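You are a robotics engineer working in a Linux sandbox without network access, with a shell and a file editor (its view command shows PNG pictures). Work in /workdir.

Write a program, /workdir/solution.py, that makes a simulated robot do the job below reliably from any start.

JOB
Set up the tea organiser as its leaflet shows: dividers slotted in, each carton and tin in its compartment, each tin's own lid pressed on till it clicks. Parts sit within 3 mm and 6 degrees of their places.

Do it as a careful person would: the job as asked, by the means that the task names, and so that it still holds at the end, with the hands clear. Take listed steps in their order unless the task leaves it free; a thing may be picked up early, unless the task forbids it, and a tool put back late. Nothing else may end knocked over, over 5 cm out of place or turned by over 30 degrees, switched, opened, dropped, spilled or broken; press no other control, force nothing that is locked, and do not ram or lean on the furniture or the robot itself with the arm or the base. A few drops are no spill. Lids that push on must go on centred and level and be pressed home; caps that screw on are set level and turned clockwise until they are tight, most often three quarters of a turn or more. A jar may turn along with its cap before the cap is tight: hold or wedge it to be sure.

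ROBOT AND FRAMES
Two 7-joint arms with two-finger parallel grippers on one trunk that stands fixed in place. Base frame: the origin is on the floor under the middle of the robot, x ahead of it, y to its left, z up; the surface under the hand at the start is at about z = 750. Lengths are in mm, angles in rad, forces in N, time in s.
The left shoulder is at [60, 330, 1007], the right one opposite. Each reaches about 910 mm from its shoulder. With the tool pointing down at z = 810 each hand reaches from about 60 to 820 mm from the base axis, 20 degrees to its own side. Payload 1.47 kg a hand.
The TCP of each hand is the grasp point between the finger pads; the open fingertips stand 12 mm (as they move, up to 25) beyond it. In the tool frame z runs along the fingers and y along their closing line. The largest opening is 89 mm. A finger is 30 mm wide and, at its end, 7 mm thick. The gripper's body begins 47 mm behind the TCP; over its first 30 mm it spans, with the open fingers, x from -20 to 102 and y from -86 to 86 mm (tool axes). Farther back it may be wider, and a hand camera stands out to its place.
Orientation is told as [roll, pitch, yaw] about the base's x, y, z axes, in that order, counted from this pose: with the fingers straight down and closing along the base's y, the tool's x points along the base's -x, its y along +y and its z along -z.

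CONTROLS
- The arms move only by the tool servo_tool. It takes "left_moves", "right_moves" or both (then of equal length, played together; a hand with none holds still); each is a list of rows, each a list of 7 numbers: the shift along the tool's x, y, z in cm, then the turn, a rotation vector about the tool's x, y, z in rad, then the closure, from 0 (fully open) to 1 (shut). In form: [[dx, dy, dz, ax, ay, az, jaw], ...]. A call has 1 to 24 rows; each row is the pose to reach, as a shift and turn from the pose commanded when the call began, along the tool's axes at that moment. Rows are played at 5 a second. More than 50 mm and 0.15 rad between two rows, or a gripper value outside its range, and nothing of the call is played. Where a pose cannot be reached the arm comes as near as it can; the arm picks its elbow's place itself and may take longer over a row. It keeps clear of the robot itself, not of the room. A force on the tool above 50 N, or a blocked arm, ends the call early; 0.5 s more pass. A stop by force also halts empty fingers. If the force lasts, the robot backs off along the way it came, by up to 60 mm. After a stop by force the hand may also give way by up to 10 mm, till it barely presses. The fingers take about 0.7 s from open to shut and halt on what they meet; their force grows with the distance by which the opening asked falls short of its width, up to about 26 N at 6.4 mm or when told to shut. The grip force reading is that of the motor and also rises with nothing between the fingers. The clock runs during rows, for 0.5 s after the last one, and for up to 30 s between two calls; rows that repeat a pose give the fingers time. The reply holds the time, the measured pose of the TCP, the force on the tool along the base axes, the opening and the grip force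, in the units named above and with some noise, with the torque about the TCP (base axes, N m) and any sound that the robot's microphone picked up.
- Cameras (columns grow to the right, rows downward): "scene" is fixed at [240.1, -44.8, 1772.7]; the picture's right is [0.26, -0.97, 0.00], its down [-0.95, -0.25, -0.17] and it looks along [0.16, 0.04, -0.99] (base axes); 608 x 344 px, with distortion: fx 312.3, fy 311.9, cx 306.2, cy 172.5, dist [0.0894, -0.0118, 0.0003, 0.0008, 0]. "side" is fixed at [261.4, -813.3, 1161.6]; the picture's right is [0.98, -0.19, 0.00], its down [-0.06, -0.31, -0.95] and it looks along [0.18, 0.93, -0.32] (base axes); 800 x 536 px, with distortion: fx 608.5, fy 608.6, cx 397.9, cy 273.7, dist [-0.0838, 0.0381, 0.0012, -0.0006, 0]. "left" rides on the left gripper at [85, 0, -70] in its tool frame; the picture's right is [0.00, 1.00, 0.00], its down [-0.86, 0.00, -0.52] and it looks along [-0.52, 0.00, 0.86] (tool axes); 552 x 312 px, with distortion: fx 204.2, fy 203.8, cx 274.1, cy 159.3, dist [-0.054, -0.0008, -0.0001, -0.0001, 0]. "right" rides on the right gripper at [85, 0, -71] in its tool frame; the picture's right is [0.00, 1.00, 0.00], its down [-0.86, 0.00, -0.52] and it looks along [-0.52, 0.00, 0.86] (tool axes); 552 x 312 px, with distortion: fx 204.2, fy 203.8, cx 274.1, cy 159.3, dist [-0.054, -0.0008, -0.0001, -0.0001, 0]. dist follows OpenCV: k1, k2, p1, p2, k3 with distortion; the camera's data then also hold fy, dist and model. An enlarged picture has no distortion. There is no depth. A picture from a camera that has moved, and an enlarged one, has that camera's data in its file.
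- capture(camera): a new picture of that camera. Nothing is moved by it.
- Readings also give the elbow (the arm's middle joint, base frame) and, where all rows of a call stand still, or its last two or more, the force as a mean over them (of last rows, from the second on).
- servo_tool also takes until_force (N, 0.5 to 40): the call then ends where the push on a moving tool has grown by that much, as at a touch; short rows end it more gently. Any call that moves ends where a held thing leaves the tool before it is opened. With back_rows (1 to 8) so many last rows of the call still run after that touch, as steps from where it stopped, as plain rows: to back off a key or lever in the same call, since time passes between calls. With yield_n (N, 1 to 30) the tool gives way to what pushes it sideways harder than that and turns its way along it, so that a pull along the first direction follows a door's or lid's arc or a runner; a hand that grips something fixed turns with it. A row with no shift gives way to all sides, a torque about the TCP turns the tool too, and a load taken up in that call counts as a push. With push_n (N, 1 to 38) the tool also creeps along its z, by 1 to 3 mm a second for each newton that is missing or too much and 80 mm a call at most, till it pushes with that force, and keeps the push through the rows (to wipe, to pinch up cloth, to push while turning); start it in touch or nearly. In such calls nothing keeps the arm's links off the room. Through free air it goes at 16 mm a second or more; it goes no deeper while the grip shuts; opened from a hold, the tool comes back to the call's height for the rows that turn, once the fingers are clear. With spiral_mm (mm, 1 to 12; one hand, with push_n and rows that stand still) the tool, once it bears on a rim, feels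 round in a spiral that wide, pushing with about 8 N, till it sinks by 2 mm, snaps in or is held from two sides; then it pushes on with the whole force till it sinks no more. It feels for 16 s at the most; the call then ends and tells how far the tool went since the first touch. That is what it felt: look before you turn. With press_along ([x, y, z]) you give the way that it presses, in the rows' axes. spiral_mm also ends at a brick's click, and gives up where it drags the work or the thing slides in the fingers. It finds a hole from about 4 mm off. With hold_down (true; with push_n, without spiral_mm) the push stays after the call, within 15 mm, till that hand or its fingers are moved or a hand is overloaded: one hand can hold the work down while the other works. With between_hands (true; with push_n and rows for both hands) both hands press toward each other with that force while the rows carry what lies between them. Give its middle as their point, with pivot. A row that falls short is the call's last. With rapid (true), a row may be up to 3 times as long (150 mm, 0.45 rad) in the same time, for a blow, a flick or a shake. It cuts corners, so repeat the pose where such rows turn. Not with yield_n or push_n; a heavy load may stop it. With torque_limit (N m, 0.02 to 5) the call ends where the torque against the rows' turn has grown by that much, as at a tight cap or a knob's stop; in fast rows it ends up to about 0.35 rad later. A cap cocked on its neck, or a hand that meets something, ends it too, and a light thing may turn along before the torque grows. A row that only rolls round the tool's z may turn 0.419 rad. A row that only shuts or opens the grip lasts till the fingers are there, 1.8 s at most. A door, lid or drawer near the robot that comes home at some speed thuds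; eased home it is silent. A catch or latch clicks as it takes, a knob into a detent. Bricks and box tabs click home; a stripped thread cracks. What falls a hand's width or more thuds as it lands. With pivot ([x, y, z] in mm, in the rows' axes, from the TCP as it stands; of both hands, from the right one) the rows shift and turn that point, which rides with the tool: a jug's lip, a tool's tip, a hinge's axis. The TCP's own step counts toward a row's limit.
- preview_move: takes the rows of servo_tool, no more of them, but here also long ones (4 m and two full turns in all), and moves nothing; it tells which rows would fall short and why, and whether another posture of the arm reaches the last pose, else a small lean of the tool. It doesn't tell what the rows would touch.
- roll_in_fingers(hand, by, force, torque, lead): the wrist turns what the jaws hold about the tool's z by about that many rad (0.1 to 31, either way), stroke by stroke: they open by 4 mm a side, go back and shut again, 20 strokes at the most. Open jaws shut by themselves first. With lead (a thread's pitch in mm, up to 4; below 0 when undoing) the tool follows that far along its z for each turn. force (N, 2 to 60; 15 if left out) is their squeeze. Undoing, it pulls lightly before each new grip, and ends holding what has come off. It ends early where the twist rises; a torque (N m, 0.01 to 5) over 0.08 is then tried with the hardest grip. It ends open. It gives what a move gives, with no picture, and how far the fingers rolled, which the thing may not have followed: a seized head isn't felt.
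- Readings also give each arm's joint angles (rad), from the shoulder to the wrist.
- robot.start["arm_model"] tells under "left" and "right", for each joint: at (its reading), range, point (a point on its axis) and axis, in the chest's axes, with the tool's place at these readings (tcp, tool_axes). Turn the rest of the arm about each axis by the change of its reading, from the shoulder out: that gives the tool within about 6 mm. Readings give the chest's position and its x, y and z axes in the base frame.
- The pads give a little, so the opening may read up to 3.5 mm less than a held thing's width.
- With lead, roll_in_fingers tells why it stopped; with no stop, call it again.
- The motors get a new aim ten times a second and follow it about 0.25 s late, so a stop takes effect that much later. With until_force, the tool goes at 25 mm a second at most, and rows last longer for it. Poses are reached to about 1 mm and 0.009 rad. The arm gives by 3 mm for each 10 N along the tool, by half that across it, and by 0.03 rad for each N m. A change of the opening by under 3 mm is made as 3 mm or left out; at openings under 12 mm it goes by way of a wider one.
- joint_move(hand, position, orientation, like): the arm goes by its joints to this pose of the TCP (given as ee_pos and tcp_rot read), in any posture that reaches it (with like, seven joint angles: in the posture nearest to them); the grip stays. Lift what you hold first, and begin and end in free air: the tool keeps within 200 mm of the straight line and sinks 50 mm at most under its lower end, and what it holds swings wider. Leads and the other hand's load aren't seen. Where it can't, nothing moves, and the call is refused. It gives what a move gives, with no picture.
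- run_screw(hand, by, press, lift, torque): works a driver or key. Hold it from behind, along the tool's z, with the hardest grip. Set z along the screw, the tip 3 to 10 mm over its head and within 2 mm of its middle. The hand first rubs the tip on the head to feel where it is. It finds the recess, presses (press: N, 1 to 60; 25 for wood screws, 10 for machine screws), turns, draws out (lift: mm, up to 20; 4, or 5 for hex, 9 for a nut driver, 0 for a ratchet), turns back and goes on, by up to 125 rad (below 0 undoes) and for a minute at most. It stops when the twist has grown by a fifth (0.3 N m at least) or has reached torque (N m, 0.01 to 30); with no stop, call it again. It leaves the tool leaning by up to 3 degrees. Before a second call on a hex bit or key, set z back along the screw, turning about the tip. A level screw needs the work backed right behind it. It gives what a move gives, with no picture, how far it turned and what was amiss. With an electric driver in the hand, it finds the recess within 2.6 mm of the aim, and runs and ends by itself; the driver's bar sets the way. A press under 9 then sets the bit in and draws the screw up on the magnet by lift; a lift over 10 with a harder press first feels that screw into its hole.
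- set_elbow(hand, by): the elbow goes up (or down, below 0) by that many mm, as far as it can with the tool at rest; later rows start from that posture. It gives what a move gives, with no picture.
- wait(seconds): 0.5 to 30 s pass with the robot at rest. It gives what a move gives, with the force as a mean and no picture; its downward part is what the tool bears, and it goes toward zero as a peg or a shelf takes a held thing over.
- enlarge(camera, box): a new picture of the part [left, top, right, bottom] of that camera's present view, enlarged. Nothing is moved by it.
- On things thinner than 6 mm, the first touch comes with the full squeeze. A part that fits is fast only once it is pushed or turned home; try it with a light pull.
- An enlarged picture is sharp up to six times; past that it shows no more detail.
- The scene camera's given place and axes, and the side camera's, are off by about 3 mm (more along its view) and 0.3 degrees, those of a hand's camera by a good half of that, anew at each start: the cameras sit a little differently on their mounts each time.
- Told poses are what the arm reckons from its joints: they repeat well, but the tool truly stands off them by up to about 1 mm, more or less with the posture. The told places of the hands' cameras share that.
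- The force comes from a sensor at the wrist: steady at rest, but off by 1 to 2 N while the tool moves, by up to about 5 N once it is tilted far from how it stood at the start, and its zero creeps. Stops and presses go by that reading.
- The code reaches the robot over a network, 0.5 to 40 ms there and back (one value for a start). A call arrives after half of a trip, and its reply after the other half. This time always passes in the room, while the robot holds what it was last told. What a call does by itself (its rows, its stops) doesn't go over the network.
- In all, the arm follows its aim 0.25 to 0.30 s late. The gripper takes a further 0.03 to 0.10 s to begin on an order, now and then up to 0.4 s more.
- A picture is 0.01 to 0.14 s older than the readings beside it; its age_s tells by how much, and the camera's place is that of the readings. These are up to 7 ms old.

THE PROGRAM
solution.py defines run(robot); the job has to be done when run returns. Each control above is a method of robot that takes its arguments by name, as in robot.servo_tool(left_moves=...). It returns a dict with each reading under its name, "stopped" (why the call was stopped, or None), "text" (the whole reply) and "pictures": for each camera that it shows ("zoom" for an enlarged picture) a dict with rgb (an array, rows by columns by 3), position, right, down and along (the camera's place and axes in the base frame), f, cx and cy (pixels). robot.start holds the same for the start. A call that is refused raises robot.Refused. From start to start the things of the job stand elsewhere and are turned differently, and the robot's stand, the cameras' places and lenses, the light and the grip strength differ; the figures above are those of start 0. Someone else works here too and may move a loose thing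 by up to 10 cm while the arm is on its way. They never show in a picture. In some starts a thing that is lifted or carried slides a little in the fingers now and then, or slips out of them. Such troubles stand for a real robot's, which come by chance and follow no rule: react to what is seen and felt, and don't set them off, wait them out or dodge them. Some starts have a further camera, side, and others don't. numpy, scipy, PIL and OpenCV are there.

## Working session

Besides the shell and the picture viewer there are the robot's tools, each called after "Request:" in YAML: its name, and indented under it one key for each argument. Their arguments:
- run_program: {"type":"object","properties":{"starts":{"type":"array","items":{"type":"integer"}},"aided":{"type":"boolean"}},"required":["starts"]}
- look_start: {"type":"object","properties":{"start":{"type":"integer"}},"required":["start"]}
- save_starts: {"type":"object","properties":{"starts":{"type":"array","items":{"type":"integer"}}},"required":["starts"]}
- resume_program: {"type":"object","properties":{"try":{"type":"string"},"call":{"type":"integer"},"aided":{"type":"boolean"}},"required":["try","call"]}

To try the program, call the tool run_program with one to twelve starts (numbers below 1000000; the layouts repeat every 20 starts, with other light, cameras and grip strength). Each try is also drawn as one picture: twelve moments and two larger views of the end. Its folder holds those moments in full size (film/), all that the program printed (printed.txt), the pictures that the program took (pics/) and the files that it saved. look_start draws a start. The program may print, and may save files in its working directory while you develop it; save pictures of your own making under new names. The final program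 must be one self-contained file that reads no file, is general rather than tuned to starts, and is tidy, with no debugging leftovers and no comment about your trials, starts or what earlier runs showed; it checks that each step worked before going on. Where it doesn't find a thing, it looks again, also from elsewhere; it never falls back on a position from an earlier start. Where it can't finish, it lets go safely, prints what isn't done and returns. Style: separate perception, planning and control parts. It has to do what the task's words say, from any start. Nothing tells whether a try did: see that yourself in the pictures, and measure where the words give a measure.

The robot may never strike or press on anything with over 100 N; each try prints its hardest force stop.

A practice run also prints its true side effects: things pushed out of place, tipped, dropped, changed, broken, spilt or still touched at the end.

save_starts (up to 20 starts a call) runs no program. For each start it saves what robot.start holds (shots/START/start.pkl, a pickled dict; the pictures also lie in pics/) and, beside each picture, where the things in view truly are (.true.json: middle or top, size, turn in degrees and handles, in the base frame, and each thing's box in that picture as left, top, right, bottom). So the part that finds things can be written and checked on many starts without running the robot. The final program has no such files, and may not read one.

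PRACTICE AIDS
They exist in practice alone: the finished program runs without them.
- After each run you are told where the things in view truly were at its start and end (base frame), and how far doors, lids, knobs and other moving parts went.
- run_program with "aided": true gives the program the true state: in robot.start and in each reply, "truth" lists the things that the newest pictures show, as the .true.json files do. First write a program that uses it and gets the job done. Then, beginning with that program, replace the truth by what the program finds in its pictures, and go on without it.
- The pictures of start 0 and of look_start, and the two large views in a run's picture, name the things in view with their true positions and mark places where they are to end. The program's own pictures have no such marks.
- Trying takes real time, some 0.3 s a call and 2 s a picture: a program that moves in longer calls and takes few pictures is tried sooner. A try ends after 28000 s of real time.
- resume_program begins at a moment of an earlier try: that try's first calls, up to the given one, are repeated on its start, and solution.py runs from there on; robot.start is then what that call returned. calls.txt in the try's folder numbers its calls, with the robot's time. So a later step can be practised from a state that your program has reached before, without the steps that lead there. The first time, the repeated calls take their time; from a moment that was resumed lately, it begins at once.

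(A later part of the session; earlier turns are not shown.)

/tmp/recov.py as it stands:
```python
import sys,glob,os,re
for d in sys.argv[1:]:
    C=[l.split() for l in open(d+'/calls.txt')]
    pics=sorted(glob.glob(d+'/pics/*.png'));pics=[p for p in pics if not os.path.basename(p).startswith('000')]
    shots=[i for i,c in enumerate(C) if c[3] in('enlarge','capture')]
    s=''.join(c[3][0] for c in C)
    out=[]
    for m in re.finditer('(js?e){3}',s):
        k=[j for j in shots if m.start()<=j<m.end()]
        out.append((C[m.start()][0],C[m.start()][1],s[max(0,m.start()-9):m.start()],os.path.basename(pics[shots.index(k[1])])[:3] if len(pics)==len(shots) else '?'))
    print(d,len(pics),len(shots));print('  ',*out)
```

```bash
cd /workdir; cmp solution.py /tmp/solution_final_v22.py && echo same; ls tools; sed -n 1,80p tools/grade.py; python3 /tmp/recov.py runs/118_start168 2>&1 | tail -30
```

```text
same
build.py
cmp_cases.py
data.py
divs.py
ed.py
explib.py
fk.py
grade.py
joints.py
logs.py
mont.py
probe_truth.py
rs.sh
slips.py
snap.sh
t_any.py
t_cases.py
t_drag.py
t_drag2.py
t_dragview.py
t_find.py
t_find2.py
t_find3.py
t_held.py
t_held_collect.py
t_label_collect.py
t_moved.py
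t_org.py
t_plan.py
t_plan2.py
t_plan3.py
t_route.py
t_search.py
t_side.py
t_sink.py
t_survey.py
t_survey2.py
t_tones.py
t_white.py
t_whole.py
tr.sh
x_adjust.py
x_adjust2.py
x_collect.py
x_debug.py
x_drop.py
x_hem.py
x_label.py
x_liddrop.py
x_motion.py
x_press.py
x_press2.py
x_press3.py
x_press4.py
x_press5.py
x_probe.py
x_restore.py
x_restore2.py
x_short.py
x_snap.py
# grade.py: reads lines "START: x y yaw of organiser; then 12 x (x y z yaw)" in the order of the printed list
import sys,numpy as np
N=['long','short','short','red','green','blue','sugar','stirrer','sweet','rlid','glid','blid']
W=[(0,0,774,0,180),(32.5,0,774,90,180),(32.5,0,774,90,180),(-65,-32.5,789,0,360),(0,-32.5,789,0,360),(65,-32.5,789,0,360),(-65,32.5,800,0,90),(0,32.5,812,0,90),(65,32.5,790,0,90),(-65,-32.5,819,0,1e-9),(0,-32.5,819,0,1e-9),(65,-32.5,819,0,1e-9)]
for l in sys.stdin:
    if ':' not in l: continue
    s,r=l.split(':');g=[np.array(x.split(),float) for x in r.split(';')];o=g[0];a=np.radians(o[2]);R=np.array([[np.cos(a),np.sin(a)],[-np.sin(a),np.cos(a)]]);out=[]
    for n,w,p in zip(N,W,g[1:]):
        q=R@(p[:2]-o[:2])
        if n=='short': q[0]=abs(q[0])
        t=0 if len(p)<4 else abs((p[3]-o[2]-w[3]+w[4]/2)%w[4]-w[4]/2)
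        out.append((np.linalg.norm(np.r_[q,p[2]]-w[:3]),t,n))
    d=max(out);t=max(out,key=lambda x:x[1]);print(s,len(out),'worst %.1f mm (%s), %.0f deg (%s)'%(d[0],d[2],t[1],t[2]))
runs/118_start168 165 165
   ('52', '111.1', 'sesjsesjs', '071') ('97', '172.1', 'wsssssees', '123') ('181', '280.5', 'wsssssees', '214') ('258', '399.4', 'esssssees', '298') ('320', '509.3', 'esssssees', '365') ('338', '540.8', 'ssessssss', '383') ('344', '559.5', 'sssjejeje', '390') ('359', '581.1', 'ssessssss', '405') ('365', '598.5', 'sssjejeje', '412') ('393', '642.5', 'esssssees', '441') ('507', '822.8', 'ssssseess', '561')
```

```bash
cd /workdir; python3 tools/grade.py <<'E'
165: 438 10 -83; 438 10 774 -83; 442 -23 774 -174; 434 42 774 -173; 397 71 789 -84; 407 6 789 -84; 413 -59 789 -83; 462 78 800 -84; 471 12 812 6; 477 -51 790 7; 397 71 819; 407 6 819; 413 -59 819
166: 519 -38 -90; 519 -38 774 -90; 519 -70 774 -180; 519 -6 774 0; 488 28 789 -90; 488 -38 789 -90; 487 -102 789 -90; 552 26 800 -90; 551 -37 812 90; 553 -103 790 180; 488 28 819; 488 -38 819; 487 -102 819
167: 535 -36 -98; 535 -36 774 -98; 531 -69 774 -8; 541 -4 774 -8; 512 34 789 -102; 503 -30 789 -98; 495 -96 789 -98; 576 22 800 171; 567 -42 812 -98; 559 -106 790 81; 512 34 819; 503 -30 819; 495 -96 821
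168: 448 51 -89; 448 51 774 -90; 448 18 774 1; 448 84 774 1; 414 116 789 -91; 414 50 789 -87; 416 -14 789 -89; 479 115 800 -89; 481 50 812 -179; 481 -13 790 1; 414 116 819; 414 50 819; 416 -14 819
169: 454 -49 -90; 454 -49 774 -90; 454 -82 774 180; 454 -17 774 180; 422 16 789 -92; 422 -49 789 -91; 420 -114 789 -90; 486 15 800 0; 487 -50 812 180; 486 -115 790 90; 422 16 819; 422 -49 819; 420 -114 819
170: 503 50 -90; 503 50 774 -90; 503 18 774 180; 503 83 774 0; 470 116 789 -90; 471 51 789 -90; 470 -14 789 -91; 535 114 800 90; 535 49 812 -90; 534 -15 790 180; 470 116 819; 471 51 819; 470 -14 819
E
for s in 153 154 155 156 157 159 160 161 162 163 164 165 166 167 168 169 170; do d=$(ls -d runs/*_start$s | tail -1); echo "$d: calls $(wc -l < $d/calls.txt)"; cat $d/printed.txt | head -3; python3 /tmp/recov.py $d | tail -1 | grep -o "([^)]*)" | grep -v "ee[s]*'" | tr '\n' ' '; echo; done; ls runs/118_start168; sed -n 325,372p runs/118_start168/calls.txt | cut -c1-200
```

```text
165 12 worst 2.1 mm (stirrer), 1 deg (short)
166 12 worst 1.8 mm (rlid), 0 deg (long)
167 12 worst 2.4 mm (blid), 4 deg (red)
168 12 worst 1.6 mm (stirrer), 2 deg (red)
169 12 worst 1.5 mm (blue), 2 deg (red)
170 12 worst 1.5 mm (sweet), 1 deg (blue)
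runs/116_start153: calls 446
until [13, 30]
end [475.9  59.1 848.8] [-0.5 -0.4  2.6] SNAP [([476.0, 59.0, 819.0], [814.0, 825.0], 0)]
('50', '111.0', 'sesjsesjs', '?') ('272', '413.6', 'sjejejesj', '?') 
runs/105_start154: calls 617
('50', '107.5', 'sesjsesjs', '067') ('225', '326.1', 'essssssss', '259') ('312', '455.4', 'ejesjsesj', '353') ('353', '524.0', 'ssessssss', '395') ('386', '583.4', 'ssssseesj', '431') ('495', '761.0', 'sesssssss', '545') ('544', '877.1', 'sjjssssss', '596') 
runs/105_start155: calls 561
('50', '108.7', 'sesjsesjs', '067') ('168', '263.0', 'sswwwssss', '198') ('299', '461.0', 'jejejeesj', '340') ('343', '532.8', 'essssssss', '385') ('431', '688.9', 'ssessssss', '478') 
runs/105_start156: calls 475
('50', '108.3', 'sesjsesjs', '067') 
runs/105_start157: calls 455
('49', '105.8', 'jsesjsess', '064') ('278', '413.8', 'jejesjsej', '317') 
runs/117_start159: calls 625
('49', '101.6', 'jsesjsess', '065') ('173', '261.4', 'sswwwssss', '203') ('202', '322.3', 'wssjjssss', '235') ('237', '404.1', 'sssjjssss', '274') ('275', '491.2', 'sjjssssss', '315') ('409', '695.0', 'sejesjses', '456') ('453', '764.3', 'ssessssss', '501') ('459', '784.8', 'sssjejeje', '508') ('579', '996.6', 'eejessess', '632') 
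runs/117_start160: calls 484
('50', '102.6', 'sesjsesjs', '067') ('211', '311.0', 'jjsessess', '245') 
runs/117_start161: calls 466
('51', '102.0', 'sesjsesjs', '069') ('275', '404.5', 'jejesjsej', '317') 
runs/117_start162: calls 473
('51', '105.9', 'sesjsesjs', '068') ('278', '411.0', 'sjejejesj', '319') 
runs/117_start163: calls 481
('50', '106.2', 'sesjsesjs', '068') ('282', '428.0', 'sjejejesj', '324') 
runs/117_start164: calls 482
('50', '101.8', 'jsesjsess', '067') ('280', '418.4', 'jejesjsej', '320') 
runs/118_start165: calls 484
('50', '99.8', 'sesjsesjs', '067') ('377', '567.6', 'jejessess', '425') 
runs/118_start166: calls 465
('50', '106.1', 'sesjsesjs', '067') ('278', '432.9', 'sjsejejes', '318') 
runs/118_start167: calls 465
('50', '99.5', 'jsesjsess', '067') ('265', '394.9', 'jejesjsej', '307') ('365', '554.8', 'jejessess', '412') 
runs/118_start168: calls 515
('52', '111.1', 'sesjsesjs', '071') ('338', '540.8', 'ssessssss', '383') ('344', '559.5', 'sssjejeje', '390') ('359', '581.1', 'ssessssss', '405') ('365', '598.5', 'sssjejeje', '412') 
runs/118_start169: calls 459
('51', '109.0', 'sesjsesjs', '068') ('279', '419.0', 'jsejejesj', '319') 
runs/118_start170: calls 454
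('266', '397.5', 'sjejejesj', '305') 
calls.txt
film
film.png
pics
printed.txt
solution.py
325 520.2 s joint_move
326 520.2 s enlarge
327 523.1 s joint_move
328 523.1 s enlarge
329 524.8 s servo_tool
330 529.4 s servo_tool
331 529.5 s enlarge
332 531.2 s servo_tool
333 532.4 s servo_tool
334 535.1 s servo_tool
335 536.5 s servo_tool
336 537.7 s servo_tool
337 539.0 s servo_tool
338 540.8 s joint_move
339 540.8 s enlarge
340 543.8 s joint_move
341 543.8 s enlarge
342 547.1 s joint_move
343 547.1 s enlarge
344 559.5 s joint_move
345 559.5 s enlarge
346 562.6 s joint_move
347 562.7 s enlarge
348 565.0 s joint_move
349 565.1 s enlarge
350 566.6 s servo_tool
351 571.2 s servo_tool
352 571.2 s enlarge
353 573.0 s servo_tool
354 574.1 s servo_tool
355 575.8 s servo_tool
356 577.2 s servo_tool
357 578.6 s servo_tool
358 580.0 s servo_tool
359 581.1 s joint_move
360 581.1 s enlarge
361 584.2 s joint_move
362 584.2 s enlarge
363 587.5 s joint_move
364 587.5 s enlarge
365 598.5 s joint_move
366 598.5 s enlarge
367 601.7 s joint_move
368 601.7 s enlarge
369 606.4 s joint_move
370 606.4 s enlarge
371 610.8 s joint_move
372 610.8 s enlarge
```

```bash
cd /workdir; ls runs/118_start168/pics | awk -F_ '$1>=372 && $1<=430' | grep png | tr '\n' ' '; echo; cat tools/mont.py | head -30
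```

```text
373_zoom.png 381_zoom.png 383_zoom.png 385_zoom.png 388_zoom.png 390_zoom.png 392_zoom.png 395_zoom.png 403_zoom.png 405_zoom.png 407_zoom.png 410_zoom.png 412_zoom.png 414_zoom.png 416_zoom.png 419_zoom.png 424_zoom.png 425_zoom.png 428_zoom.png 429_zoom.png 
import sys, cv2, numpy as np
# usage: mont.py out cols scale files...
out,cols,sc=sys.argv[1],int(sys.argv[2]),float(sys.argv[3])
ims=[cv2.imread(f) for f in sys.argv[4:]]
ims=[cv2.resize(i,None,fx=sc,fy=sc,interpolation=cv2.INTER_CUBIC if sc>1 else cv2.INTER_AREA) for i in ims]
H=max(i.shape[0] for i in ims);W=max(i.shape[1] for i in ims)
rows=(len(ims)+cols-1)//cols
M=np.zeros((rows*H,cols*W,3),np.uint8)
for k,i in enumerate(ims):
    r,c=divmod(k,cols); M[r*H:r*H+i.shape[0],c*W:c*W+i.shape[1]]=i
    cv2.putText(M,sys.argv[4+k].split('/')[-1][:-4],(c*W+4,r*H+14),0,0.45,(0,255,255),1)
cv2.imwrite(out,M)
```

View /workdir/runs/118_start168/film.png

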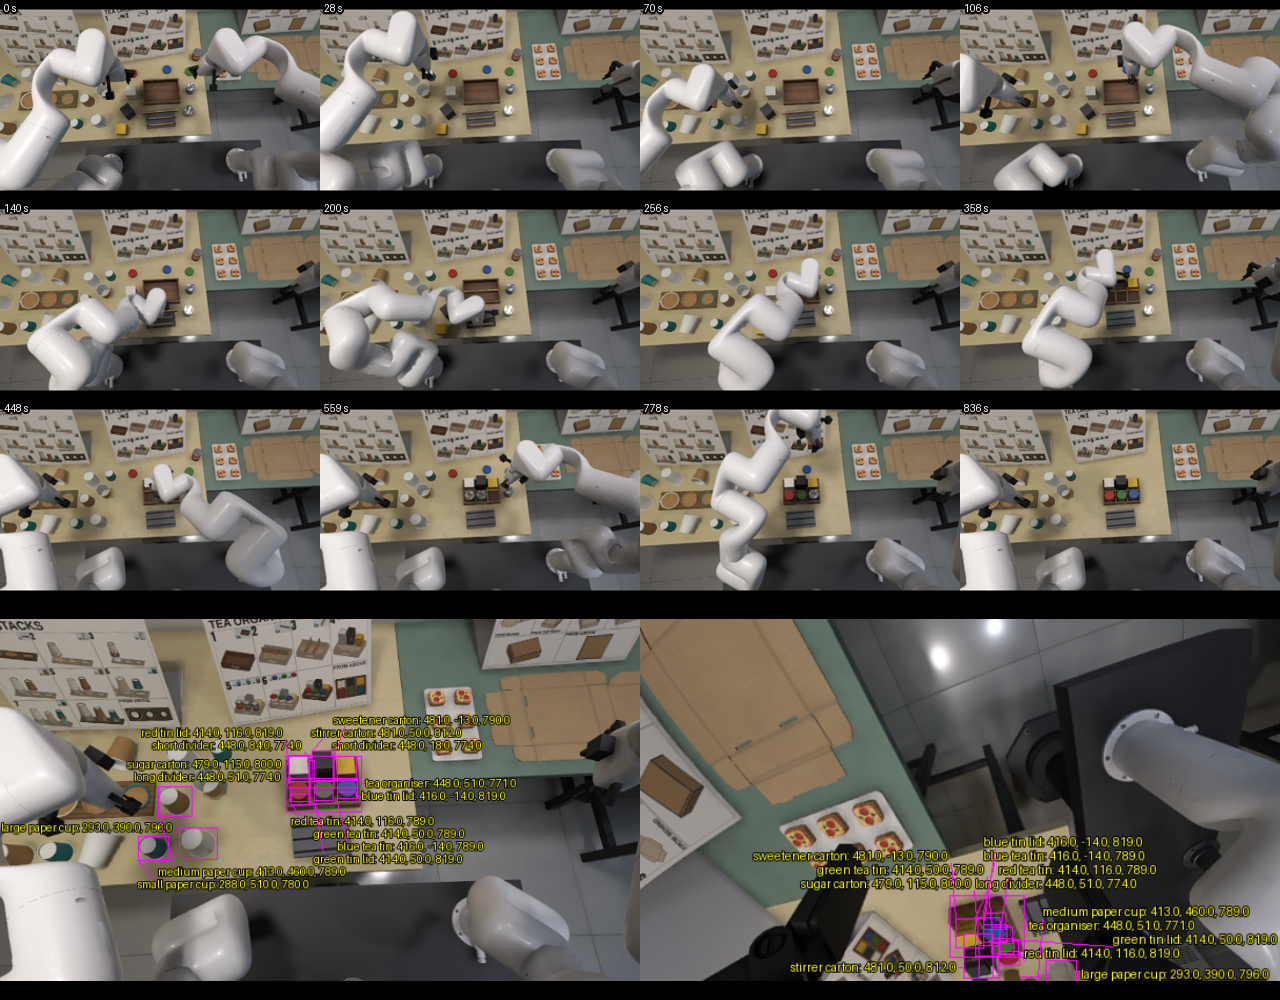

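```bash
cd /workdir; P=runs/118_start168/pics; python3 tools/mont.py /tmp/m168.png 4 0.42 $P/{373,381,383,390,395,403,405,412,416,419,424,425}_zoom.png; python3 -c "import cv2;print(cv2.imread('/tmp/m168.png').shape)"
```

```text
(396, 928, 3)
```

View /tmp/m168.png

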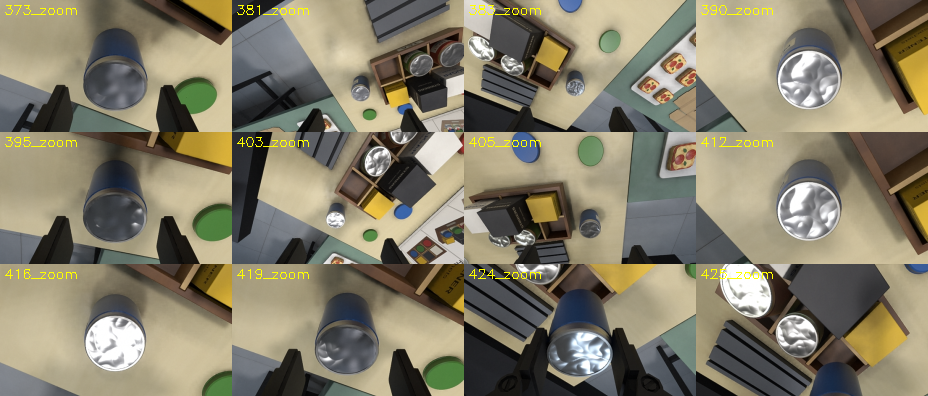

